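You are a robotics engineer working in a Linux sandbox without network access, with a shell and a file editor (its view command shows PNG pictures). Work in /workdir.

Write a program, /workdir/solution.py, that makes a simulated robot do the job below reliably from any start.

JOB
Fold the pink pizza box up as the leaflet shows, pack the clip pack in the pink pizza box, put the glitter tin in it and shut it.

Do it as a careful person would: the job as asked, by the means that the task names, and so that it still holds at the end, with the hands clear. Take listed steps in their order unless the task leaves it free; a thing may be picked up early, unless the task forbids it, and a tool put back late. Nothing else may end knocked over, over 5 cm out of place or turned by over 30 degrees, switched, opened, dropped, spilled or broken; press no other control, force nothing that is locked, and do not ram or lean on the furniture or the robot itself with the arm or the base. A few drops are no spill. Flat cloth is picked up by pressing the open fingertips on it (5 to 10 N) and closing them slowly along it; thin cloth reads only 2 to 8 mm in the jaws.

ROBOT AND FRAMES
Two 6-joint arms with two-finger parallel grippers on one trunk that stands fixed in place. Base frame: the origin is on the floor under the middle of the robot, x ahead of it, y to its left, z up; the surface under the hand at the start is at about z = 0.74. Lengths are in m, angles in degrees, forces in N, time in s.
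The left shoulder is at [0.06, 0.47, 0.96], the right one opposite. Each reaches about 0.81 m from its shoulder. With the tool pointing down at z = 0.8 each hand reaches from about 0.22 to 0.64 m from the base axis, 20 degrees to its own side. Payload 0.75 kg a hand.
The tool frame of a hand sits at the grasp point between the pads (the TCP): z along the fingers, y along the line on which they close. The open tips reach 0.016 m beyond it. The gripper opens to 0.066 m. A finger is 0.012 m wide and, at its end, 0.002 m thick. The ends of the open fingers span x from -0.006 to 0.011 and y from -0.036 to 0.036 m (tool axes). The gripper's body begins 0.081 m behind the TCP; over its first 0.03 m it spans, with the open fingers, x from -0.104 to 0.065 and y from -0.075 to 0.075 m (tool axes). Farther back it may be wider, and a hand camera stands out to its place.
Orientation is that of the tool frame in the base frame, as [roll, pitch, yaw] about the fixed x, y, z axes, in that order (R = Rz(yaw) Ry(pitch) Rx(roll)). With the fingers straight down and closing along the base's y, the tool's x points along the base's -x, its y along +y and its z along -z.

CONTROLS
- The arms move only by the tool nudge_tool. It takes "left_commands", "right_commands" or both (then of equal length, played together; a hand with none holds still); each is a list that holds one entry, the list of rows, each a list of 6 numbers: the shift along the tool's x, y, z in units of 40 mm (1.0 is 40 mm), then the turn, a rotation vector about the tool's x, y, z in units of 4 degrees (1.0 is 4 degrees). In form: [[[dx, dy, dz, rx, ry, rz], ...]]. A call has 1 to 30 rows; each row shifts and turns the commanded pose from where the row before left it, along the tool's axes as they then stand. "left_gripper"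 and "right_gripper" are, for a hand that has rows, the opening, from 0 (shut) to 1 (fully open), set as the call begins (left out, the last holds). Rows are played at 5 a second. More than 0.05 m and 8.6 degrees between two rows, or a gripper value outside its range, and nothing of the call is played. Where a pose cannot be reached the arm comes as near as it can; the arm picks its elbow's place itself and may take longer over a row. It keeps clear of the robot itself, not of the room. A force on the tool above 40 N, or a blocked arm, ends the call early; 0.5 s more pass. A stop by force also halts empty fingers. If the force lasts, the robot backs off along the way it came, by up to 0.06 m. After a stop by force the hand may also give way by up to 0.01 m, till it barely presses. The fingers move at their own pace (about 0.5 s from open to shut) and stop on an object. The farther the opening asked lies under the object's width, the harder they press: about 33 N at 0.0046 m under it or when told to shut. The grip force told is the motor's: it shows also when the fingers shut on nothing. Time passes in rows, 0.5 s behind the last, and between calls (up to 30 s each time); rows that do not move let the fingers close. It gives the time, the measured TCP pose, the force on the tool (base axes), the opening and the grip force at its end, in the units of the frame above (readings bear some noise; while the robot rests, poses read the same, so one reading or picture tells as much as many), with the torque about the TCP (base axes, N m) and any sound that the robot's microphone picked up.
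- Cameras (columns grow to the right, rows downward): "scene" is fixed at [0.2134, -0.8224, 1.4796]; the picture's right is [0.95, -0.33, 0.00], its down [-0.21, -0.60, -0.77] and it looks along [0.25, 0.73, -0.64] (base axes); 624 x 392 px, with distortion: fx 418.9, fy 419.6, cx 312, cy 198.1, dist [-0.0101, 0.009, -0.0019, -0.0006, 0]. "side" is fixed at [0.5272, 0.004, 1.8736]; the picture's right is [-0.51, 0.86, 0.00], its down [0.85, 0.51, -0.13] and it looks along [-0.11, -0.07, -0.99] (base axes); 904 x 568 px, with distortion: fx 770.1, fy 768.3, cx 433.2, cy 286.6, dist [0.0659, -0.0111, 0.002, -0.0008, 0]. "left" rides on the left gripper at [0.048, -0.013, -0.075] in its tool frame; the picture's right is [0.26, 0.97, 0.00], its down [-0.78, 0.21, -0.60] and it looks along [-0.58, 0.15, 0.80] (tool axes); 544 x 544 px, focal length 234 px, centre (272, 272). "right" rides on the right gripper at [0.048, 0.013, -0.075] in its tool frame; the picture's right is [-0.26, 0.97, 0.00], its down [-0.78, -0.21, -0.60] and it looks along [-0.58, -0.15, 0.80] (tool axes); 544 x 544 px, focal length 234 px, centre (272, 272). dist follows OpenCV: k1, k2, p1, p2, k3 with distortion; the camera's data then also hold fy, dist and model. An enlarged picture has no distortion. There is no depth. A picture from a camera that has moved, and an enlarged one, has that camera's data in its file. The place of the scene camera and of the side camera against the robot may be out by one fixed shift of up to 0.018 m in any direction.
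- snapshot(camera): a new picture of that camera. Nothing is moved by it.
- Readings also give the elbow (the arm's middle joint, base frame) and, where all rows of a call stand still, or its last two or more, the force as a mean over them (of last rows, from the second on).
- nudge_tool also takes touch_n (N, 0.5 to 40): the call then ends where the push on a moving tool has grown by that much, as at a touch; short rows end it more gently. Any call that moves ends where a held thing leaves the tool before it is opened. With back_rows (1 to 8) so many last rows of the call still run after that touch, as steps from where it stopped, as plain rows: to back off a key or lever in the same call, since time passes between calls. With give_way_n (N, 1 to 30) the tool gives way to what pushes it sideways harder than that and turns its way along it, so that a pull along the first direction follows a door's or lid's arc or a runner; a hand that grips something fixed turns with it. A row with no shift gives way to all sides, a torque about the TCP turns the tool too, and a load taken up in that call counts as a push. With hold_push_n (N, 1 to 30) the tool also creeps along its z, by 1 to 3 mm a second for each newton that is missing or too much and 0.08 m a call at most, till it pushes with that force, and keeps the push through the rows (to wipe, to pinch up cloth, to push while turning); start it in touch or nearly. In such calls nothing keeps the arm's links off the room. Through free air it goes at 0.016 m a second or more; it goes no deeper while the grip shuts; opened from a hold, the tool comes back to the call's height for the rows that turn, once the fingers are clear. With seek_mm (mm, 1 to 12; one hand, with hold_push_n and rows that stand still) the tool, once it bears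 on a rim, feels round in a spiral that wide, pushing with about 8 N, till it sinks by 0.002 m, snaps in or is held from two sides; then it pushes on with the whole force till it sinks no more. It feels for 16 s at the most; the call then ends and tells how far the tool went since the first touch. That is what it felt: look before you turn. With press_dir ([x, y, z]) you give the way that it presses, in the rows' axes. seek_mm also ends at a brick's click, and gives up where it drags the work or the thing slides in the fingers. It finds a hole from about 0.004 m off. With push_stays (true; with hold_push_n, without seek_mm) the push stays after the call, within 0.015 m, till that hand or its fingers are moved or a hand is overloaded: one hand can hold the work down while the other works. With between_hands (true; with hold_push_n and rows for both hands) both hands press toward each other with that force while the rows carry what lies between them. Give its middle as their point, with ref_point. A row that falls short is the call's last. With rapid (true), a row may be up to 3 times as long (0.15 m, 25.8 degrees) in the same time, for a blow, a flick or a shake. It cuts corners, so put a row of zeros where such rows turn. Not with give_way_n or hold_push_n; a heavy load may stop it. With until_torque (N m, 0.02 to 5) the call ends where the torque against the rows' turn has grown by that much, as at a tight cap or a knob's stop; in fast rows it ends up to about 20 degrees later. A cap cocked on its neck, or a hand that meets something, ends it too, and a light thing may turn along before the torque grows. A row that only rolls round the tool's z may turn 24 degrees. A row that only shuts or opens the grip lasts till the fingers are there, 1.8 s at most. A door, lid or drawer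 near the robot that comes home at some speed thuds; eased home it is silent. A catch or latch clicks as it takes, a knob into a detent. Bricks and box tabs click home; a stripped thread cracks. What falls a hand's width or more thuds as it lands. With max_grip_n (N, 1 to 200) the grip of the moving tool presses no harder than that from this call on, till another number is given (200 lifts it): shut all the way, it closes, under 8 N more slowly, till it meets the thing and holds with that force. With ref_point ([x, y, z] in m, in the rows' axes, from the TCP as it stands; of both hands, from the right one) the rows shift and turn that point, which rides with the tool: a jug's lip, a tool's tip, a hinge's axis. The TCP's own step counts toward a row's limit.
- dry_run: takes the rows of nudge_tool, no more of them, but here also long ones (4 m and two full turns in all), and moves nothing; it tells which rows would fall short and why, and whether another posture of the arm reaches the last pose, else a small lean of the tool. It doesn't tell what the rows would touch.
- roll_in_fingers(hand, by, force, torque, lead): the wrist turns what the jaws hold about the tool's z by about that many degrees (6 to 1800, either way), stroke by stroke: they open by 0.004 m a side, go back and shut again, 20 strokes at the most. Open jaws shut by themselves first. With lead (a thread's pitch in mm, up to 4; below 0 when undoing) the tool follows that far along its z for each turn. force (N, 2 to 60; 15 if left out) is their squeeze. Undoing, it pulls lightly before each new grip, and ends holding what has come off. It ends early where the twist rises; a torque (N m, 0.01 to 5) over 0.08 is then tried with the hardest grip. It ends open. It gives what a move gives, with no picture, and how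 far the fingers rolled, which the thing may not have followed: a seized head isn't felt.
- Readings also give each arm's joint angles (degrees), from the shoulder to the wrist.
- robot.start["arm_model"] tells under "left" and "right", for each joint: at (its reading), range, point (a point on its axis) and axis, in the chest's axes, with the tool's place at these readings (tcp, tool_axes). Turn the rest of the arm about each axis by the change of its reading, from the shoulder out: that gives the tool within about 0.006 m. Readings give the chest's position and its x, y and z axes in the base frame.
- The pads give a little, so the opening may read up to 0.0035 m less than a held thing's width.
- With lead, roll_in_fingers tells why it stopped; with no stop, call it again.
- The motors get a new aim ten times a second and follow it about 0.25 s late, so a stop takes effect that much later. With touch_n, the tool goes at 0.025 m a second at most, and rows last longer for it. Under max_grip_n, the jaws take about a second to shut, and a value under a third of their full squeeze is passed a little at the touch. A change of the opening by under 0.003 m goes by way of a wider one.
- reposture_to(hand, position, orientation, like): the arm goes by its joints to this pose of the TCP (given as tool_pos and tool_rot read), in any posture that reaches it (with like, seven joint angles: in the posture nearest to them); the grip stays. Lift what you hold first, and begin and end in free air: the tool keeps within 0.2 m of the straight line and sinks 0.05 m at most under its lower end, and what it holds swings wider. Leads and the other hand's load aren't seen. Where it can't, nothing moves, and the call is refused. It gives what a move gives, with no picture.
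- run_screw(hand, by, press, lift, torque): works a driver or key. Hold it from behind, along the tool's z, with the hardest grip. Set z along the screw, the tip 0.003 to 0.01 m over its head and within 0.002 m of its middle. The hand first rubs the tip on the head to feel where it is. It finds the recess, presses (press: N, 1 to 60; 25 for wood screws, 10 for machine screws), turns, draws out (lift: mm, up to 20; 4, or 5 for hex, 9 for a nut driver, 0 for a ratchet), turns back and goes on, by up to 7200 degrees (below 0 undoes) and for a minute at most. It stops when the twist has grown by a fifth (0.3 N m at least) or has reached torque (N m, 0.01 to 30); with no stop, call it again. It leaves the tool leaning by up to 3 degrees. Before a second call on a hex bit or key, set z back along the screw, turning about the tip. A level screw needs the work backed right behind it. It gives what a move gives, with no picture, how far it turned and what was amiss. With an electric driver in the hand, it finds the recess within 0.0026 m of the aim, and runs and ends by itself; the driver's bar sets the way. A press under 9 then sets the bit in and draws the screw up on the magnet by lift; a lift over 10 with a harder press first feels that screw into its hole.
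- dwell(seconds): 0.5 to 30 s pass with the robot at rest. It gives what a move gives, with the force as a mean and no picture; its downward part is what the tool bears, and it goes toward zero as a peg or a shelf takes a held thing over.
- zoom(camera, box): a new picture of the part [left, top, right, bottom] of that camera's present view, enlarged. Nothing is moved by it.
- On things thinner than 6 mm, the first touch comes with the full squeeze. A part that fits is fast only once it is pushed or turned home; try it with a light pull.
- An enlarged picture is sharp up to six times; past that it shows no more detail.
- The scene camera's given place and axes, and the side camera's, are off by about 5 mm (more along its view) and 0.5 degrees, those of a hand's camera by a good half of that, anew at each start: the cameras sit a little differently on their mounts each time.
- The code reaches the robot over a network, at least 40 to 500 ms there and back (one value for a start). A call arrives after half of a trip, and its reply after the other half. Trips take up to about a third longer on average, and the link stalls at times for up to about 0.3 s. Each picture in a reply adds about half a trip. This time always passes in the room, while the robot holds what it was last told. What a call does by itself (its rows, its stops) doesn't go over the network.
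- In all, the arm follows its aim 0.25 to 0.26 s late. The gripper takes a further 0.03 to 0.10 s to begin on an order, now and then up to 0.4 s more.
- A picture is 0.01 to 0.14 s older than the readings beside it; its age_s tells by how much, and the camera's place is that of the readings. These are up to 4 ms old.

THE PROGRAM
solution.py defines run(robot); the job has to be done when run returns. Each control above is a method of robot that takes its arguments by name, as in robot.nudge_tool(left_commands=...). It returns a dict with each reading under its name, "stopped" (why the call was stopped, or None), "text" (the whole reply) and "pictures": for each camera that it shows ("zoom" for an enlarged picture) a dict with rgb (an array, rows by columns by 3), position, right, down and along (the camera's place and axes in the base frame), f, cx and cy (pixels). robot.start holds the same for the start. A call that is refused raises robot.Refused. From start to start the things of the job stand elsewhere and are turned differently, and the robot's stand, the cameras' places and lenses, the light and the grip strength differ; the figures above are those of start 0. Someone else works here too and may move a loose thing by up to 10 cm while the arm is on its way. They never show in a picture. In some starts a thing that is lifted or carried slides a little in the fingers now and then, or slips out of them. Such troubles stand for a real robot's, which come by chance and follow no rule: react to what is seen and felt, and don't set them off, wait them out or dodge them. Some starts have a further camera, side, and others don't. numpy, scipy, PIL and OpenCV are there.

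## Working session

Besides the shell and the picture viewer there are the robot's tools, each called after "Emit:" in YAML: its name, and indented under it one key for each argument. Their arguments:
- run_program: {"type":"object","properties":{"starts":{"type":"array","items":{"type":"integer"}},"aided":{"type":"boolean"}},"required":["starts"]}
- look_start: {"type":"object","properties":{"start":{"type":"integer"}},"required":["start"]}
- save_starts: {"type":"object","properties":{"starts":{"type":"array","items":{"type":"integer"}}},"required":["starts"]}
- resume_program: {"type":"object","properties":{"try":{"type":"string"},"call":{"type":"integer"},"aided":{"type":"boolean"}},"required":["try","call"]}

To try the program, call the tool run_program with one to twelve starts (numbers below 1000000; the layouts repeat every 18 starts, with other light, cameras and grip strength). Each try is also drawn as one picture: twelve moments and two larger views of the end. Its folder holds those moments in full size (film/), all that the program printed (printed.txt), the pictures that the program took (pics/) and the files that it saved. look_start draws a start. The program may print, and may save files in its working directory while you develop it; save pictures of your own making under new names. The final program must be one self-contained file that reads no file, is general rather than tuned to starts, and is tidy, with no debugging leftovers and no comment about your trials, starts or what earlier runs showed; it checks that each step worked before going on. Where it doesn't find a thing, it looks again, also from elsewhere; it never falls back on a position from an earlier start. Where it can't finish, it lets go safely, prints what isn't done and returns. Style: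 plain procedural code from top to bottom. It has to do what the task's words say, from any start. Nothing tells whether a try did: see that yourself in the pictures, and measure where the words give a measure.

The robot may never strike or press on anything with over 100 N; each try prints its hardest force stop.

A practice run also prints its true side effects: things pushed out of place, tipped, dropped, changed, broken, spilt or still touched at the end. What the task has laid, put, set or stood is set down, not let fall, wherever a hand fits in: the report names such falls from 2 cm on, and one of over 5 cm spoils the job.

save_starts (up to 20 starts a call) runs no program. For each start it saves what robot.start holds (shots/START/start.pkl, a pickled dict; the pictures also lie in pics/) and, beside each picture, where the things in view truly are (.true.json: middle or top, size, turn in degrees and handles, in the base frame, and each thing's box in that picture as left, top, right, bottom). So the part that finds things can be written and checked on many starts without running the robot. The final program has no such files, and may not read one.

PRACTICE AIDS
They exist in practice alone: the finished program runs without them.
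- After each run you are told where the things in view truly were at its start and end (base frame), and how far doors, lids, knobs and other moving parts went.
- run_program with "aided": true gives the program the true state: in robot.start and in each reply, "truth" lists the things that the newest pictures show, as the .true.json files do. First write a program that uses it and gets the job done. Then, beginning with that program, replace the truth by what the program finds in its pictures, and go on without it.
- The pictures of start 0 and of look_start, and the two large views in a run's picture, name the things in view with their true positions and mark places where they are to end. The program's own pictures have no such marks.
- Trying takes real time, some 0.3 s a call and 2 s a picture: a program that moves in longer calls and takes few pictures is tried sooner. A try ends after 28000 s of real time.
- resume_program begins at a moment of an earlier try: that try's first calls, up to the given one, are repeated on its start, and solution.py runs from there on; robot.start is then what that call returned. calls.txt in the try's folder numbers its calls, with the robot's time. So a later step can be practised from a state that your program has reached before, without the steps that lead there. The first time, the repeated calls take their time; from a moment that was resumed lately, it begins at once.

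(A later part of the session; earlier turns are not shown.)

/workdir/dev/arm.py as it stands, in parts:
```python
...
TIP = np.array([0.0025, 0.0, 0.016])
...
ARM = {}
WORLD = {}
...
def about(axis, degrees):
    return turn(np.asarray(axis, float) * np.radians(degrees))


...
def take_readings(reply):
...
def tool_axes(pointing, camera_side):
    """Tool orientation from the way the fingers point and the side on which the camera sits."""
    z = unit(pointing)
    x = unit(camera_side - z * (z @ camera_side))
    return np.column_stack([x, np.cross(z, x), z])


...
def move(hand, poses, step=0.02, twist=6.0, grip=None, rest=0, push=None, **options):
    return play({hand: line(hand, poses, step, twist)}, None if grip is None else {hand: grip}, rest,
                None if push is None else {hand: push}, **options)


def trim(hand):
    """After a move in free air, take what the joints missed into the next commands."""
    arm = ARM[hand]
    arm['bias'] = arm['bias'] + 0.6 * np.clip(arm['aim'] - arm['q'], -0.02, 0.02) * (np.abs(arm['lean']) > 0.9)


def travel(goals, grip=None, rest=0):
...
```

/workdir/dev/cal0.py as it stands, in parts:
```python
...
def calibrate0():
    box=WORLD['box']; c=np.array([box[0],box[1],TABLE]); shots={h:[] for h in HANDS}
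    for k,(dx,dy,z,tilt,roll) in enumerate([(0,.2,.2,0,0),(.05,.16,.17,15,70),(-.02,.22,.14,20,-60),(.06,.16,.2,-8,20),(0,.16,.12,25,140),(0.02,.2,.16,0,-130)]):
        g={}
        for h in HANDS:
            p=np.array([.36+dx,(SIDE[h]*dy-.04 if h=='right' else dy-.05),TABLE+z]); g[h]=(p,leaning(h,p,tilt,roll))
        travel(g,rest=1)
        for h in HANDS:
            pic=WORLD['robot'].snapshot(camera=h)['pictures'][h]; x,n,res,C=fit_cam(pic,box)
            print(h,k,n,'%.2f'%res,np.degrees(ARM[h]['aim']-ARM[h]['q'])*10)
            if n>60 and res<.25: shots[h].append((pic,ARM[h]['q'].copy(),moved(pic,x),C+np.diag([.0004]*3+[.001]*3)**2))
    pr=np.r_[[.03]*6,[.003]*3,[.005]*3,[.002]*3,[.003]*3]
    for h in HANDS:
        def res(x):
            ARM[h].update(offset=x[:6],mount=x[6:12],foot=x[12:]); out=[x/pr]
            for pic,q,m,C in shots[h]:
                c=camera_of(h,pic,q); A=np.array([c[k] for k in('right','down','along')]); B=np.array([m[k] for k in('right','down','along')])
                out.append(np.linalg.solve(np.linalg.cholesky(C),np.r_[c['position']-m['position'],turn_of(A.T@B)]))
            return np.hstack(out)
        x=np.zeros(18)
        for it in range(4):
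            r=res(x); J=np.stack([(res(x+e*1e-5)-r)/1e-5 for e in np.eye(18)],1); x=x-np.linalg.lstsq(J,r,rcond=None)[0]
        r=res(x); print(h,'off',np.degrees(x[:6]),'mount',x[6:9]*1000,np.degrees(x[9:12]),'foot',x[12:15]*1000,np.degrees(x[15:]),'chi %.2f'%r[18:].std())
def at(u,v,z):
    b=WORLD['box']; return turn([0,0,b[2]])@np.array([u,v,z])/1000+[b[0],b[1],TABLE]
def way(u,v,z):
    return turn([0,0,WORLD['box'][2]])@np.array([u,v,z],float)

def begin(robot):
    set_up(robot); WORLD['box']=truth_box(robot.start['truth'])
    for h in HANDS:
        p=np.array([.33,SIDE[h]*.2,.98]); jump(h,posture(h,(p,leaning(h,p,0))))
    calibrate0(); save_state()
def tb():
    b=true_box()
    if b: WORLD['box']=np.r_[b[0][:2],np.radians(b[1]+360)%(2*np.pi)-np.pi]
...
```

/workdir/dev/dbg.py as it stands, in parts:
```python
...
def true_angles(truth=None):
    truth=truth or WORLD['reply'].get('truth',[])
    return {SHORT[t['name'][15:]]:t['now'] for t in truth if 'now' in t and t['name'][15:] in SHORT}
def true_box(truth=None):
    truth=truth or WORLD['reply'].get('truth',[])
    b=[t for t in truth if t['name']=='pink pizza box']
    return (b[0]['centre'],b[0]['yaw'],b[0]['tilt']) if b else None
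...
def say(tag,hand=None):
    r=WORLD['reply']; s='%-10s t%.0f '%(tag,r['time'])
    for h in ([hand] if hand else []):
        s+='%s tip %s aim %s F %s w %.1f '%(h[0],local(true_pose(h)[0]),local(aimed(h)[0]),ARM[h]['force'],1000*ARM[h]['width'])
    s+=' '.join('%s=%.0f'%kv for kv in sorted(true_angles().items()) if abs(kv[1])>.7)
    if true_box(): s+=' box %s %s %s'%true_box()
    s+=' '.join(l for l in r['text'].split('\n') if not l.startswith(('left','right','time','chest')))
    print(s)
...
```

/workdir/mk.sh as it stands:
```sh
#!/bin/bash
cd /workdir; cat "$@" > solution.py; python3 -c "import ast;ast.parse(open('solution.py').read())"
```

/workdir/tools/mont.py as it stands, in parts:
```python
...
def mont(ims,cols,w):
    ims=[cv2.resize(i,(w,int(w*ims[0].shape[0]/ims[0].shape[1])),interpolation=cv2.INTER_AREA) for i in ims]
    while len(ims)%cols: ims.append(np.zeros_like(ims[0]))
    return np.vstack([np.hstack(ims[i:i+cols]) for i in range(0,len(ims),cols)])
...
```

```bash
cd /workdir; d=$(ls -d runs/* | tail -1); cut -c1-170 $d/printed.txt | head -30
```

```text
left 0 203 0.06 [ 1.6 -1.   1.4 -1.  -2.5  0.3]
right 0 252 0.09 [-0.4 -2.1  0.8 -0.  -2.7 -0.2]
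left 1 313 0.10 [ 0.2 -2.8 -0.9  2.8 -3.   0.4]
right 1 146 0.07 [ 0.7 -1.7 -0.  -0.9 -1.1 -0.3]
left 2 96 0.04 [ 0.2 -0.6 -2.5 -1.4  3.8  0.7]
right 2 224 0.08 [-0.2 -1.8 -0.8  0.8  1.   0.7]
left 3 251 0.07 [ 0.5 -2.7  3.  -0.4 -1.3 -1.4]
right 3 143 0.08 [-0.3 -0.4 -1.9 -1.6  2.   0.9]
left 4 190 0.11 [ 2.6 -3.5  0.1 -1.5  0.9  6.1]
right 4 159 0.07 [ 1.6 -3.5  1.5 -2.7 -2.   4.9]
left 5 93 0.10 [ 0.3 -1.8  2.1 -1.5 -0.4  0.8]
right 5 139 0.07 [ 0.5 -0.4 -1.1  0.9  2.1  0. ]
left off [-0.6 -0.1  0.1  1.3  1.5  1.8] mount [ 2.2 -1.5 -2.4] [ 0.1  0.  -0. ] foot [ 3.8  0.4 -0.3] [-0.  0.  0.] chi 0.42
right off [-0.  -0.2  0.4  0.1 -0.8 -1.2] mount [ 4.6  3.  -0.8] [ 0.  -0.2 -0. ] foot [-1.1  0.6  0.7] [-0.1 -0.1 -0. ] chi 0.48
L          t44 l tip [-0.1 81.3 14.2] aim [ 0. 80. 15.] F [-0.8  2.8  0.7] w 0.2  box [0.391, -0.077, 0.741] 179.0 0
L          t45 l tip [ 1.  79.6  6.8] aim [-0. 80.  6.] F [-2.6  2.3  2.7] w 0.2  box [0.391, -0.077, 0.741] 179.0 0
hold       t46 l tip [ 1.  79.4  6.2] aim [-0. 80.  5.] F [ 0.   1.  17.6] w 0.2  box [0.391, -0.077, 0.741] 179.0 0
R          t47 r tip [130.8 -51.4  18.8] aim [131.  -50.   20.7] F [ 0.8 -0.1  0.6] w 66.2  box [0.391, -0.077, 0.741] 179.0 0
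R          t49 r tip [131.8 -49.8   9.5] aim [131.  -50.    7.7] F [-5.7 -3.8  5.3] w 65.4  box [0.391, -0.077, 0.741] 179.0 0
R          t49 r tip [131.6 -50.5   9.3] aim [129.  -50.    7.7] F [6.5 3.8 0.5] w 66.2  box [0.391, -0.077, 0.741] 179.0 0
edge       t51 r tip [118.3 -53.8   9.7] aim [118.  -50.    7.7] F [ 8.6  1.9 -0.6] w 66.2  box [0.391, -0.077, 0.741] 179.0 0
arc5       t52 r tip [116.4 -55.2  10.3] aim [116.8 -50.   11.9] F [ 8.7  3.  -3.2] w 66.2  box [0.39, -0.078, 0.741] 179.0 0
arc10      t53 r tip [115.  -56.6  13. ] aim [116.3 -50.   16.1] F [ 8.2  1.9 -3.6] w 66.2 far=3 box [0.389, -0.078, 0.741] 179.0 0
arc20      t54 r tip [102.4 -46.3  20.5] aim [114.1 -50.   24.1] F [ 5.2  0.9 -2.5] w 66.2  box [0.388, -0.078, 0.741] 178.0 0
arc30      t55 r tip [100.3 -47.4  28.7] aim [110.6 -50.   31.7] F [ 4.3  2.3 -2.3] w 66.2  box [0.388, -0.078, 0.741] 178.0 0
arc60      t58 r tip [ 88.3 -50.7  39. ] aim [ 88.  -50.   40.6] F [ 4.4  1.8 -1.6] w 66.2  box [0.388, -0.078, 0.741] 178.0 0
rel        t60 r tip [127.6 -50.6  28.5] aim [127.3 -50.   28.9] F [-3.1 -3.2  0.2] w 66.2  box [0.388, -0.078, 0.741] 178.0 0
arc90      t62 r tip [ 69.  -49.9  45. ] aim [ 69.  -50.   45.7] F [ 3.7  1.9 -2.1] w 66.2  box [0.388, -0.078, 0.741] 178.0 0
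rel        t64 r tip [120.4 -49.9  36.6] aim [121.  -50.   37.7] F [-3.6 -2.7  0.5] w 66.2  box [0.388, -0.078, 0.741] 178.0 0
5s         t70  box [0.388, -0.078, 0.741] 178.0 0
```

```bash
cd /workdir
cat > dev/e3.py <<'E'
def run(robot):
    begin(robot); WORLD['cams']=robot.start['pictures']
    L,h='left','right'
    p=at(60,150,110); travel({L:(p,tool_axes(way(0.3,-.9,-.8),way(0,1,0)))},grip={L:.066})
    R0=tool_axes(way(0,.3,-1),way(0,-1,0))
    for s,G,N,top in ((1,8,15,30),(1,15,22,30),(-1,15,22,40)):
        tb()
        def P(u,z,roll,w): # inner fingertip
            R=about(way(0,1,0),-s*roll)@R0
            return (at(s*u,-20,z)+R[:,1]*np.sign(R[:,1]@way(s,0,0))*w/2,R)
        travel({h:P(92,40,-3,.066)},grip={h:.066})
        robot.snapshot(camera='side')
        move(h,[P(92,15,-3,.066)]); trim(h)
        move(h,[P(92,5,-3,.066)],step=.004); say('dn',h)
        move(h,[P(92,5,-3,.066)],push=[0,0,-N*.6]); say('press',h)
        move(h,[P(92,5,-3,.066)],grip=0,max_grip_n=G,rest=5); say('grip',h); print(WORLD['reply']['right_grip_force'])
        w=ARM[h]['width']; u=92+33-w*500
        robot.snapshot(camera='right')
        for a in (3,10,20,top):
            move(h,[P(u,5,a,w)],twist=4,push=[0,0,-N]); say('roll%d'%a,h)
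        robot.snapshot(camera='right');robot.snapshot(camera='left')
        move(h,[P(u,5,top,w)],grip=.066,max_grip_n=200,rest=2,push=[0,0,0]); say('open',h)
        move(h,[P(u+5,70,top,.066)]); say('up',h)
        take_readings(robot.dwell(seconds=10)); say('10s')
        if s==1 and true_angles().get('far',0)>5: print('skip')
    robot.snapshot(camera='side')
E
./mk.sh dev/arm.py dev/model0.py dev/dbg.py dev/cal0.py dev/e3.py; sed -i "s/^            print(h,k,n/            0 and print(h,k,n/" dev/cal0.py solution.py
```

```text
(no output)
```

Emit:
run_program:
  starts: [17]
  aided: true

```text
start 17: the program ran to its end; ended at 135 s after 72 calls; force stops 1, the hardest at 49 N; side effects: none; picture: runs/008_start17/film.png
truly, at the start (base frame, m): pink pizza box middle [0.391, -0.077, 0.741], turned 179.0 degrees; clip pack middle [0.44, 0.299, 0.754], turned -63.0 degrees; pink pizza box inside top [0.391, -0.079, 0.743], turned 179.0 degrees; glitter tin middle [0.325, 0.251, 0.754], turned -77.0 degrees; pink pizza box right side middle [0.265, -0.076, 0.741], turned to 0.0 degrees (shut 90.0, open 0.0); pink pizza box front wall middle [0.392, 0.054, 0.741], turned to -0.0 degrees (shut 90.0, open 0.0); pink pizza box right front ear middle [0.266, 0.056, 0.741], turned to -0.0 degrees (shut 90.0, open 0.0); pink pizza box back wall middle [0.39, -0.208, 0.741], turned to -0.0 degrees (shut 90.0, open 0.0); pink pizza box wall top middle [0.392, 0.082, 0.741], turned to -0.0 degrees (shut 90.0, open 0.0); pink pizza box right back ear middle [0.264, -0.207, 0.741], turned to 0.0 degrees (shut 90.0, open 0.0); pink pizza box left side middle [0.517, -0.078, 0.741], turned to 0.0 degrees (shut 90.0, open 0.0); pink pizza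 box inner wall middle [0.392, 0.109, 0.741], turned to 0.0 degrees (shut 90.0, open 0.0); goods tray middle [0.39, 0.278, 0.745], turned -67.0 degrees; pink pizza box left front ear middle [0.518, 0.054, 0.741], turned to -0.0 degrees (shut 90.0, open 0.0); pink pizza box left back ear middle [0.516, -0.209, 0.741], turned to 0.0 degrees (shut 90.0, open 0.0); pink pizza box lid middle [0.389, -0.334, 0.741], turned to 0.0 degrees (shut 90.0, open 0.0)
truly, at the end (base frame, m): pink pizza box middle [0.387, -0.08, 0.742], turned -180.0 degrees; clip pack middle [0.44, 0.299, 0.754], turned -63.0 degrees; pink pizza box inside top [0.387, -0.081, 0.743], turned -180.0 degrees; glitter tin middle [0.325, 0.251, 0.754], turned -77.0 degrees; pink pizza box right side middle [0.261, -0.08, 0.742], turned to -0.0 degrees (shut 90.0, open 0.0); pink pizza box wall top middle [0.387, 0.08, 0.742], turned to -0.0 degrees (shut 90.0, open 0.0); pink pizza box inner wall middle [0.387, 0.107, 0.742], turned to -0.0 degrees (shut 90.0, open 0.0); pink pizza box front wall middle [0.387, 0.052, 0.742], turned to 0.3 degrees (shut 90.0, open 0.0); pink pizza box left front ear middle [0.513, 0.053, 0.742], turned to 0.4 degrees (shut 90.0, open 0.0); pink pizza box right back ear middle [0.262, -0.211, 0.742], turned to 1.4 degrees (shut 90.0, open 0.0); pink pizza box right front ear middle [0.261, 0.053, 0.742], turned to 0.8 degrees (shut 90.0, open 0.0); pink pizza box back wall middle [0.388, -0.211, 0.742], turned to 0.0 degrees (shut 90.0, open 0.0); pink pizza box left side middle [0.513, -0.079, 0.742], turned to 0.2 degrees (shut 90.0, open 0.0); goods tray middle [0.39, 0.278, 0.745], turned -67.0 degrees; pink pizza box right lid wing middle [0.271, -0.34, 0.742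], turned to 0.0 degrees (shut 90.0, open 0.0); box leaflet middle [0.711, -0.04, 0.873], turned -79.0 degrees
truly, parts that move: pink pizza box right side turns from 90 (shut) to 0 (open) degrees: 0 at the start, -0.1 to 0 on the way, -0 at the end; pink pizza box front wall turns from 90 (shut) to 0 (open) degrees: -0 at the start, -0 to 0.3 on the way, 0.3 at the end; pink pizza box right front ear turns from 90 (shut) to 0 (open) degrees: -0 at the start, -0 to 0.8 on the way, 0.8 at the end; pink pizza box back wall turns from 90 (shut) to 0 (open) degrees: -0 at the start, -0 to 0.1 on the way, 0 at the end; pink pizza box wall top turns from 90 (shut) to 0 (open) degrees: -0 at the start, -0 to -0 on the way, -0 at the end; pink pizza box right back ear turns from 90 (shut) to 0 (open) degrees: 0 at the start, 0 to 1.4 on the way, 1.4 at the end; pink pizza box left side turns from 90 (shut) to 0 (open) degrees: 0 at the start, 0 to 5.9 on the way, 0.2 at the end; pink pizza box inner wall turns from 90 (shut) to 0 (open) degrees: 0 at the start, 0 to 0 on the way, -0 at the end
 23.4] aim [121.3 -20.7  18.7] F [ 0.1 -0.4  0.7] w 65.4  box [0.381, -0.083, 0.741] -180.0 0
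up         t98 r tip [131.4 -19.7  86.1] aim [131.2 -20.8  86.5] F [ 0.2  0.5 -1.7] w 65.4  box [0.381, -0.083, 0.741] -180.0 0
10s        t109  box [0.381, -0.083, 0.741] -180.0 0
CUT None ["right hand out of reach, approached as far as the arm can: row 1 (row 1: the arm would meet the robot's body; short by 0.003 m and 0.0 degrees)"]
dn         t114 r tip [-125.1  -18.3   13.7] aim [-125.1  -18.3   13.7] F [-0.6 -0.5  0.9] w 65.4  box [0.381, -0.083, 0.741] -180.0 0
CUT None ["right hand out of reach, approached as far as the arm can: row 1 (row 1: the arm would meet the robot's body; short by 0.025 m and 2.0 degrees)"]
press      t114 r tip [-125.5  -18.9   13.1] aim [-125.5  -18.9   13.1] F [-0.5  1.2  1.3] w 65.4  box [0.381, -0.083, 0.741] -180.0 0
CUT None ["right hand out of reach, approached as far as the arm can: row 1 (row 1: the arm would meet the robot's body; short by 0.008 m and 1.0 degrees)"]
grip       t116 r tip [-125.8  -17.9   12.2] aim [-125.8  -17.9   12.2] F [0.6 0.1 0.6] w 21.1  box [0.381, -0.083, 0.741] -180.0 0
0.0
roll3      t118 r tip [-128.5  -23.     4.8] aim [-125.   -19.9    5.6] F [-4.7 -6.3 28.2] w 0.0  box [0.381, -0.083, 0.741] -180.0 0
roll10     t119 r tip [-128.4  -23.     4.7] aim [-124.8  -19.9    6.8] F [-4.9 -5.5 27.9] w 0.0  box [0.381, -0.083, 0.741] -180.0 0
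roll20     t120 r tip [-127.9  -23.1    5. ] aim [-124.4  -19.9    8.6] F [-5.1 -4.2 26.6] w 0.0  box [0.381, -0.083, 0.741] -180.0 0
roll40     t122 r tip [-127.1  -22.9    4.6] aim [-122.5  -19.9   11.8] F [-8.2 -4.8 29.4] w 0.0  box [0.381, -0.083, 0.741] -180.0 0
CUT stopped in row 2 (right hand): the force on the tool passed its limit at 49 N (the readings are from after the stop); the commanded pose is now the measured one []
open       t123 r tip [-131.5  -21.4   11.6] aim [-131.5  -21.4   11.6] F [-0.9 -0.8  1.1] w 4.1 near_be=1 near_fe=1 box [0.387, -0.08, 0.742] -180.0 0stops so far: 1, the hardest at 49 N stopped in row 2 (right hand): the force on the tool passed its limit at 49 N (the readings are from after the stop); the commanded pose is now the measured one
up         t124 r tip [-140.4  -19.5   92.7] aim [-144.7  -19.8   91.2] F [ 1.9  2.4 -0.7] w 4.1 near_be=1 near_fe=1 box [0.387, -0.08, 0.742] -180.0 0stops so far: 1, the hardest at 49 N
10s        t135 near_be=1 near_fe=1 box [0.387, -0.08, 0.742] -180.0 0stops so far: 1, the hardest at 49 N
```

```bash
cd /workdir; d=$(ls -d runs/* | tail -1); cut -c1-170 $d/printed.txt | head -14; ls $d/pics | grep png | tr '\n' ' '
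```

```text
left off [-0.6 -0.1  0.   1.3  1.6  1.8] mount [ 2.2 -1.5 -2.2] [ 0.  0. -0.] foot [3.6 0.3 0.1] [-0.  0.  0.] chi 0.48
right off [-0.  -0.3  0.5  0.1 -0.8 -1.2] mount [ 4.6  3.  -1.2] [ 0.  -0.2 -0. ] foot [-0.7  0.8  0.2] [-0.1 -0.1 -0. ] chi 0.42
dn         t49 r tip [125.4 -19.8   4.7] aim [125.  -19.7   3.3] F [-3.5 -2.8  4.5] w 65.4  box [0.391, -0.077, 0.741] 179.0 0
press      t50 r tip [125.7 -20.    4.2] aim [125.  -19.7   3.3] F [-3.5 -2.4 17.1] w 65.0  box [0.391, -0.077, 0.741] 179.0 0
grip       t57 r tip [126.8 -20.4   4.1] aim [125.  -19.7   3.3] F [ 0.5  0.6 15.8] w 56.7  box [0.395, -0.078, 0.741] -180.0 0
5.4
roll3      t58 r tip [123.9 -22.8   7. ] aim [125.  -19.7   6.5] F [7.1 5.1 7.9] w 55.6 far=6 box [0.392, -0.08, 0.741] 180.0 0
roll10     t60 r tip [118.6 -23.    8.7] aim [124.6 -19.7   9.9] F [ 0.4  1.6 11.2] w 40.1  box [0.394, -0.08, 0.741] 179.0 0
roll20     t62 r tip [112.4 -23.4   8.1] aim [123.3 -19.7  14.7] F [-1.3  0.8  6.2] w 14.8  box [0.401, -0.079, 0.741] 179.0 0
roll30     t63 r tip [110.1 -25.2   5.6] aim [121.2 -19.7  19.2] F [2.1 3.4 3.5] w 0.1  box [0.405, -0.08, 0.741] 179.0 0
open       t64 r tip [121.1 -18.3  23.6] aim [121.2 -19.7  19.2] F [0.8 0.  0.3] w 66.0  box [0.388, -0.08, 0.741] -179.0 0
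up         t66 r tip [130.  -19.4  85.6] aim [130.2 -19.7  86.5] F [-0.2 -0.9 -2. ] w 66.0  box [0.388, -0.08, 0.741] -179.0 0
10s        t77  box [0.388, -0.08, 0.741] -179.0 0
dn         t81 r tip [125.  -21.8   4.8] aim [124.9 -20.8   3.3] F [-6.4 -3.9  4.4] w 65.2  box [0.388, -0.08, 0.741] -179.0 0
000_left.png 000_right.png 000_scene.png 000_side.png 004_left.png 005_right.png 008_left.png 009_right.png 012_left.png 013_right.png 015_left.png 016_right.png 019_left.png 020_right.png 024_left.png 025_right.png 031_side.png 037_right.png 043_right.png 044_left.png 050_side.png 057_right.png 063_right.png 064_left.png 070_side.png 076_right.png 081_right.png 082_left.png 088_side.png 
```

```bash
cd /workdir; d=$(ls -d runs/* | tail -1); cut -c1-170 $d/printed.txt | sed -n 15,22p; cat > tools/m.py <<'E'
import sys,glob,cv2; sys.path.insert(0,'tools'); from mont import mont
a=sys.argv[1:]; d=sorted(glob.glob('runs/*'))[-1]
if a[0].startswith('runs/'): d=a.pop(0)
cols=int(a.pop(0)); w=int(a.pop(0)); fs=[]
for k in a: fs+=sorted(glob.glob(f'{d}/pics/{k}*.png')) or sorted(glob.glob(f'{d}/{k}*.png'))
ims=[]
for f in fs:
    im=cv2.imread(f); cv2.putText(im,f.split('/')[-1][:-4],(5,22),0,.7,(0,255,255),2); ims.append(im)
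cv2.imwrite('view/a.png',mont(ims,cols,w))
E
python3 tools/m.py 2 544 037 057 063 064
```

```text
press      t82 r tip [125.6 -22.2   4. ] aim [124.9 -20.8   3.3] F [-4.6 -3.3 26. ] w 64.6  box [0.388, -0.08, 0.741] -179.0 0
grip       t89 r tip [128.4 -22.1   4.3] aim [124.9 -20.8   3.3] F [ 1.4  0.8 20.3] w 54.7  box [0.393, -0.079, 0.741] -179.0 0
14.7
roll3      t91 r tip [118.  -26.1   5.2] aim [125.  -20.7   6.4] F [-3.4 -2.2 15.8] w 16.9  box [0.39, -0.082, 0.741] -180.0 0
roll10     t92 r tip [116.  -25.    5.2] aim [124.6 -20.7   9.7] F [ 0.7  0.7 13.5] w 0.1  box [0.397, -0.081, 0.741] -180.0 0
roll20     t93 r tip [114.1 -26.5   5.4] aim [123.3 -20.7  14.4] F [5.1 3.7 8.7] w 0.1  box [0.396, -0.082, 0.741] -180.0 0
roll30     t95 r tip [111.1 -29.2   5.4] aim [121.3 -20.7  18.7] F [3.2 4.5 6.7] w 0.1  box [0.393, -0.084, 0.741] 180.0 0
open       t96 r tip [120.5 -20.   23.4] aim [121.3 -20.7  18.7] F [ 0.1 -0.4  0.7] w 65.4  box [0.381, -0.083, 0.741] -180.0 0
```

View /workdir/view/a.png

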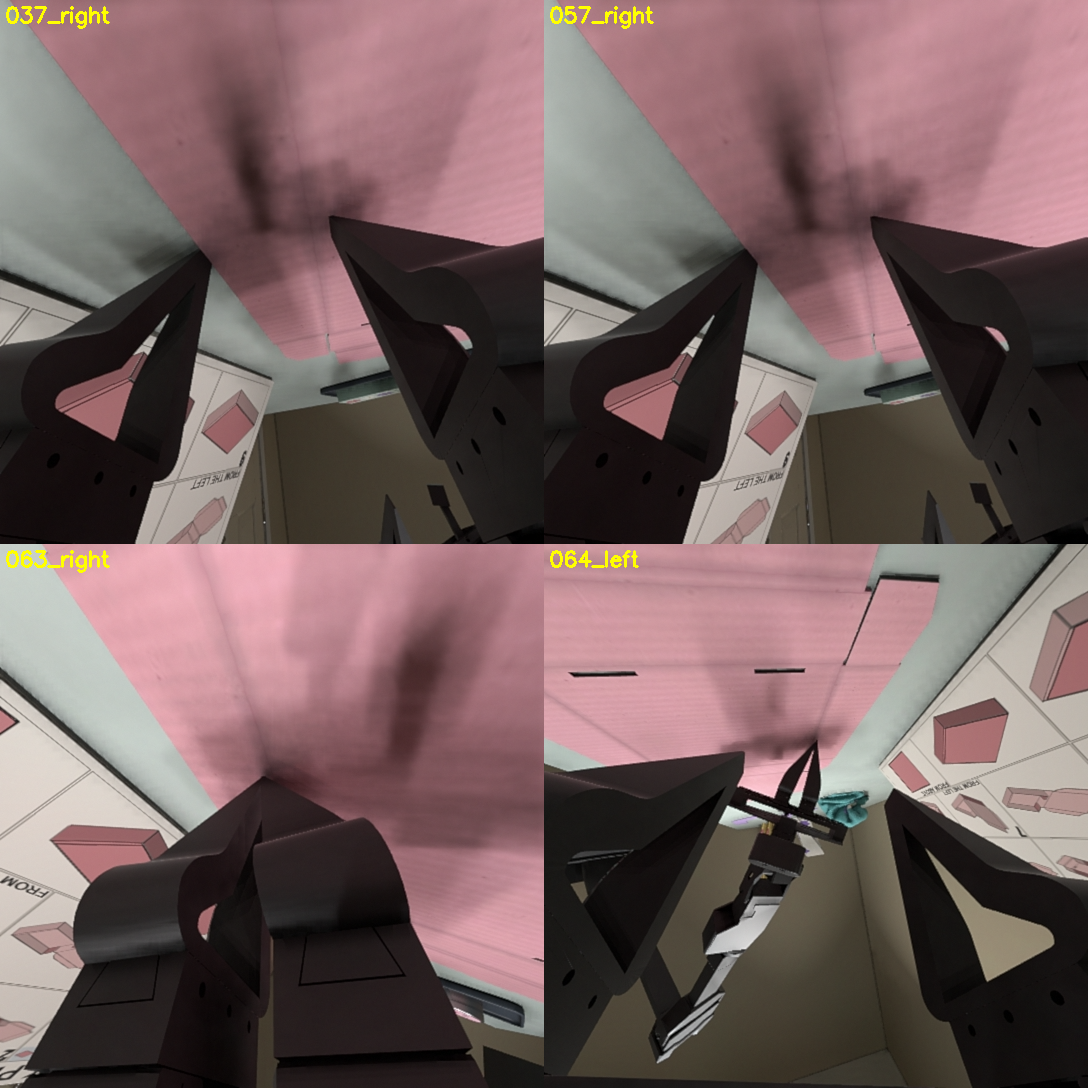

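```bash
cd /workdir
cat >> dev/dbg.py <<'E'
_LOGF=open('log.txt','w')
def print(*a,_p=print): _p(*a,file=_LOGF,flush=True)
E
cat > lg.sh <<'E'
#!/bin/bash
cd /workdir; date; n=$(ls runs | tail -1 | cut -d_ -f1); for d in runs/${n}_*; do echo $d; tail -5 $d/printed.txt | cut -c1-200; grep -v ' off \[' $d/log.txt | cut -c1-${1:-170}; done
E
chmod +x lg.sh
python3 - <<'E'
s=open('dev/dbg.py').read()
s=s.replace("' '.join('%s=%.0f'%kv for kv in sorted(true_angles().items()) if abs(kv[1])>.7)","' '.join(('%s=%.1f' if kv[1]<10 else '%s=%.0f')%kv for kv in sorted(true_angles().items()) if abs(kv[1])>.7)")
s=s.replace("s+=' box %s %s %s'%true_box()","b=true_box(); s+=' B%d,%d,%d %.0f t%d'%(*(np.array(b[0])*1000+[0,0,-740]),b[1]%360-180,b[2])")
open('dev/dbg.py','w').write(s)
E
cat > dev/e3.py <<'E'
def run(robot):
    begin(robot); WORLD['cams']=robot.start['pictures']
    L,h='left','right'
    p=at(60,150,110); travel({L:(p,tool_axes(way(0.3,-.9,-.8),way(0,1,0)))},grip={L:.066})
    for s,G,N,top,tilt in ((1,8,15,2,.3),(1,8,15,2,.0),(1,8,15,5,.0),(1,12,18,9,0),(1,12,18,15,0)):
        tb(); R0=tool_axes(way(0,tilt,-1),way(0,-1,0))
        def P(u,z,roll,w): # inner fingertip
            R=about(way(0,1,0),-s*roll)@R0
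            return (at(s*u,-70,z)+R[:,1]*np.sign(R[:,1]@way(s,0,0))*w/2,R)
        z=4+4*tilt
        travel({h:P(90,40,-3,.066)},grip={h:.066})
        robot.snapshot(camera='side')
        move(h,[P(90,15,-3,.066)]); trim(h)
        move(h,[P(90,z,-3,.066)],step=.004)
        move(h,[P(90,z,-3,.066)],push=[0,0,-N*.6]); say('press',h)
        move(h,[P(90,z,-3,.066)],grip=0,max_grip_n=G,rest=3); say('grip',h); print(WORLD['reply']['right_grip_force'])
        w=ARM[h]['width']; u=90+33-w*500
        for a in np.arange(-1,top+.1,3 if top>2 else 1.5):
            move(h,[P(u,z,a,w)],twist=4,push=[0,0,-N*.8]); say('roll%d'%a,h)
        move(h,[P(u,z,top,w)],grip=.066,max_grip_n=200,rest=2,push=[0,0,-3]); say('open',h)
        move(h,[P(u+3,40,top,.066)],push=[0,0,0]); say('up',h)
        take_readings(robot.dwell(seconds=5)); say('5s')
E
./mk.sh dev/arm.py dev/model0.py dev/dbg.py dev/cal0.py dev/e3.py
```

```text
(no output)
```

Emit:
run_program:
  starts: [17]
  aided: true

```text
start 17: the program ran to its end; ended at 157 s after 87 calls; force stops 0; side effects: none; picture: runs/009_start17/film.png
truly, at the start (base frame, m): pink pizza box middle [0.391, -0.077, 0.741], turned 179.0 degrees; clip pack middle [0.44, 0.299, 0.754], turned -63.0 degrees; pink pizza box inside top [0.391, -0.079, 0.743], turned 179.0 degrees; glitter tin middle [0.325, 0.251, 0.754], turned -77.0 degrees; pink pizza box right side middle [0.265, -0.076, 0.741], turned to 0.0 degrees (shut 90.0, open 0.0); pink pizza box front wall middle [0.392, 0.054, 0.741], turned to -0.0 degrees (shut 90.0, open 0.0); pink pizza box right front ear middle [0.266, 0.056, 0.741], turned to -0.0 degrees (shut 90.0, open 0.0); pink pizza box back wall middle [0.39, -0.208, 0.741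], turned to -0.0 degrees (shut 90.0, open 0.0); pink pizza box wall top middle [0.392, 0.082, 0.741], turned to -0.0 degrees (shut 90.0, open 0.0); pink pizza box right back ear middle [0.264, -0.207, 0.741], turned to 0.0 degrees (shut 90.0, open 0.0); pink pizza box left side middle [0.517, -0.078, 0.741], turned to 0.0 degrees (shut 90.0, open 0.0); pink pizza box inner wall middle [0.392, 0.109, 0.741], turned to 0.0 degrees (shut 90.0, open 0.0); goods tray middle [0.39, 0.278, 0.745], turned -67.0 degrees; pink pizza box left front ear middle [0.518, 0.054, 0.741], turned to -0.0 degrees (shut 90.0, open 0.0); pink pizza box left back ear middle [0.516, -0.209, 0.741], turned to 0.0 degrees (shut 90.0, open 0.0); pink pizza box lid middle [0.389, -0.334, 0.741], turned to 0.0 degrees (shut 90.0, open 0.0)
truly, at the end (base frame, m): pink pizza box middle [0.36, -0.077, 0.741], turned 175.0 degrees; clip pack middle [0.44, 0.299, 0.754], turned -63.0 degrees; pink pizza box inside top [0.36, -0.079, 0.743], turned 175.0 degrees; glitter tin middle [0.325, 0.251, 0.754], turned -77.0 degrees; pink pizza box left back ear middle [0.475, -0.218, 0.742], turned to 0.2 degrees (shut 90.0, open 0.0); pink pizza box left side middle [0.486, -0.088, 0.742], turned to 0.1 degrees (shut 90.0, open 0.0); pink pizza box left front ear middle [0.497, 0.044, 0.742], turned to 0.0 degrees (shut 90.0, open 0.0); pink pizza box wall top middle [0.374, 0.081, 0.742], turned to 0.0 degrees (shut 90.0, open 0.0); pink pizza box inner wall middle [0.376, 0.109, 0.742], turned to 0.0 degrees (shut 90.0, open 0.0); pink pizza box front wall middle [0.371, 0.054, 0.742], turned to 0.0 degrees (shut 90.0, open 0.0); pink pizza box back wall middle [0.35, -0.208, 0.741], turned to 0.0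 degrees (shut 90.0, open 0.0); pink pizza box left lid wing middle [0.455, -0.347, 0.742], turned to 0.0 degrees (shut 90.0, open 0.0); goods tray middle [0.39, 0.278, 0.745], turned -67.0 degrees; pink pizza box right front ear middle [0.246, 0.065, 0.742], turned to 0.0 degrees (shut 90.0, open 0.0); box leaflet middle [0.711, -0.04, 0.873], turned -79.0 degrees; pink pizza box lid middle [0.339, -0.334, 0.741], turned to -0.0 degrees (shut 90.0, open 0.0)
truly, parts that move: pink pizza box right side turns from 90 (shut) to 0 (open) degrees: 0 at the start, 0 to 0 on the way, 0 at the end; pink pizza box front wall turns from 90 (shut) to 0 (open) degrees: -0 at the start, -0 to 0.1 on the way, 0 at the end; pink pizza box right front ear turns from 90 (shut) to 0 (open) degrees: -0 at the start, -0 to -0 on the way, 0 at the end; pink pizza box back wall turns from 90 (shut) to 0 (open) degrees: -0 at the start, -0 to 0.1 on the way, 0 at the end; pink pizza box wall top turns from 90 (shut) to 0 (open) degrees: -0 at the start, -0 to -0 on the way, 0 at the end; pink pizza box right back ear turns from 90 (shut) to 0 (open) degrees: 0 at the start, 0 to 0 on the way, 0 at the end; pink pizza box left side turns from 90 (shut) to 0 (open) degrees: 0 at the start, 0 to 8.7 on the way, 0.1 at the end; pink pizza box inner wall turns from 90 (shut) to 0 (open) degrees: 0 at the start, 0 to 0 on the way, 0 at the end
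```

```bash
cd /workdir; ./lg.sh
```

```text
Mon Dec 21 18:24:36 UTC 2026
runs/009_start17
press      t50 r tip [124.1 -70.5   4.1] aim [123.  -70.    3.5] F [-3.4 -1.2 14.9] w 65.8  B391,-77,1 -1 t0
grip       t56 r tip [125.1 -70.7   4. ] aim [123.  -70.    3.5] F [ 0.2  0.2 15. ] w 58.8  B394,-77,1 0 t0
7.4
roll-1     t57 r tip [123.5 -72.    5. ] aim [123.  -70.    4.7] F [6.1 2.8 5.3] w 58.3 far=2.1 B393,-78,1 -1 t0
roll0      t58 r tip [123.1 -72.5   5.6] aim [123.  -70.    5.5] F [5.2 3.5 6.8] w 58.3 far=3.6 B393,-78,1 -1 t0
roll2      t59 r tip [122.9 -73.    6.2] aim [123.  -70.    6.2] F [5.3 2.9 4.8] w 58.2 far=5.2 B392,-78,1 -1 t0
open       t60 r tip [123.4 -72.4   7. ] aim [123.  -70.    6.2] F [2.2 0.7 0.1] w 65.9  B390,-78,1 -1 t0
up         t61 r tip [130.4 -69.1  41.2] aim [129.6 -70.   41.2] F [ 0.2  0.4 -2. ] w 66.0  B390,-78,1 -1 t0
5s         t67  B390,-78,1 -1 t0
press      t71 r tip [121.9 -69.9   2.7] aim [123.  -70.    2.3] F [-4.4 -3.1 17. ] w 65.2  B390,-78,1 -1 t0
grip       t78 r tip [124.7 -70.1   2.2] aim [123.  -70.    2.3] F [ 0.7 -0.  15.5] w 56.4  B392,-78,1 -1 t0
6.8
roll-1     t78 r tip [123.4 -71.    3.4] aim [123.  -70.    3.5] F [5.9 4.  5.2] w 55.8 far=2.4 B391,-79,1 -2 t0
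roll0      t79 r tip [123.  -71.1   3.7] aim [123.  -70.    4.2] F [5.7 3.3 5.6] w 55.8 far=4.2 B391,-79,1 -2 t0
roll2      t80 r tip [123.  -71.2   4.3] aim [123. -70.   5.] F [6.7 4.2 5.5] w 55.9 far=5.4 B391,-79,1 -2 t0
open       t81 r tip [123.6 -71.9   4.9] aim [123. -70.   5.] F [3.7 2.4 0.4] w 66.1  B387,-79,1 -2 t0
up         t82 r tip [131.1 -70.1  40.9] aim [130.8 -70.   41.2] F [-0.1  0.2 -2.3] w 66.1  B387,-79,1 -2 t0
5s         t88  B387,-79,1 -2 t0
press      t92 r tip [123.5 -69.5   2.4] aim [123.  -70.    2.3] F [-0.8 -0.5 17.7] w 65.0  B387,-79,1 -2 t0
grip       t98 r tip [125.1 -69.7   2.3] aim [123.  -70.    2.3] F [ 0.6  0.3 15. ] w 57.6  B390,-79,1 -2 t0
6.7
roll-1     t99 r tip [123.7 -70.8   3.3] aim [123.  -70.    3.5] F [5.7 3.7 4.6] w 57.3 far=2.5 B389,-79,1 -2 t0
roll2      t100 r tip [123.2 -71.1   4.6] aim [123. -70.   5.] F [5.9 2.7 3.9] w 57.4 far=5.8 B389,-80,1 -2 t0
roll5      t101 r tip [122.3 -71.5   6.2] aim [122.9 -70.    6.5] F [5.5 4.3 4.6] w 57.4 far=8.7 B388,-80,1 -2 t0
open       t102 r tip [122.9 -71.8   6.9] aim [122.9 -70.    6.5] F [2.6 1.4 0.7] w 66.0  B385,-80,1 -3 t0
up         t103 r tip [130.6 -69.7  43.8] aim [130.1 -70.   42.9] F [ 0.4  0.5 -2. ] w 66.0  B385,-80,1 -3 t0
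5s         t109  B385,-80,1 -3 t0
press      t113 r tip [124.7 -70.1   2.4] aim [123.  -70.    2.3] F [-4.8 -3.2 19.4] w 65.5  B385,-80,1 -3 t0
grip       t119 r tip [125.8 -70.3   2.3] aim [123.  -70.    2.3] F [ 3.2  1.7 17.9] w 57.0  B388,-80,1 -2 t0
9.7
roll-1     t121 r tip [124.6 -71.9   3.5] aim [123.  -70.    3.5] F [1.8 1.  5.7] w 47.1 far=1.8 B382,-81,1 -3 t0
roll2      t122 r tip [120.3 -72.5   3.9] aim [123. -70.   5.] F [-1.4  0.3  4.6] w 25.2  B379,-80,1 -3 t0
roll5      t123 r tip [117.1 -70.4   3.8] aim [122.9 -70.    6.5] F [-0.1 -0.3  8.9] w 0.1  B388,-79,1 -3 t0
roll8      t124 r tip [117.2 -70.    3.7] aim [122.7 -70.    8. ] F [1.8 2.5 5.2] w 0.1  B388,-79,1 -3 t0
open       t125 r tip [125.6 -72.8   9.2] aim [122.6 -70.    8.5] F [3.5 1.7 1.7] w 66.1  B372,-79,1 -4 t0
up         t126 r tip [131.  -69.9  45.2] aim [130.1 -70.   45.2] F [ 1.1  0.9 -2.3] w 66.1  B372,-79,1 -4 t0
5s         t132  B372,-79,1 -4 t0
press      t136 r tip [122.1 -72.5   2.5] aim [123.  -70.    2.3] F [-5.6 -3.8 20.8] w 64.7  B372,-79,1 -4 t0
grip       t142 r tip [126.  -72.6   2.2] aim [123.  -70.    2.3] F [ 2.   0.3 18.8] w 54.9  B374,-79,1 -4 t0
9.7
roll-1     t144 r tip [125.3 -74.2   3.6] aim [123.  -70.    3.5] F [4.9 2.1 4.1] w 45.3 far=1.9 B369,-79,1 -4 t0
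roll2      t145 r tip [119.9 -72.7   4.2] aim [123. -70.   5.] F [0.4 0.9 4. ] w 22.7  B370,-78,1 -4 t0
roll5      t146 r tip [116.5 -71.1   3.8] aim [122.9 -70.    6.4] F [ 3.3  2.  -0.2] w 0.1  B377,-78,1 -4 t0
roll8      t147 r tip [116.5 -71.2   3.6] aim [122.7 -70.    7.8] F [0.5 1.7 6.4] w 0.1  B377,-78,1 -4 t0
roll11     t148 r tip [116.4 -71.1   3.8] aim [122.5 -70.    9.2] F [2.9 2.6 5.9] w 0.1  B377,-78,1 -4 t0
roll14     t149 r tip [115.7 -71.8   3.9] aim [122.2 -70.   10.6] F [2.9 3.3 3.6] w 0.1  B376,-78,1 -4 t0
open       t150 r tip [124.6 -73.3  12.6] aim [122.1 -70.   11.1] F [3.  1.1 2.5] w 65.4  B361,-77,1 -5 t0
up         t151 r tip [130.8 -69.4  47.3] aim [130.4 -70.   48.5] F [ 0.3 -0.1 -0.9] w 65.7  B360,-77,1 -5 t0
5s         t156  B360,-77,1 -5 t0
```

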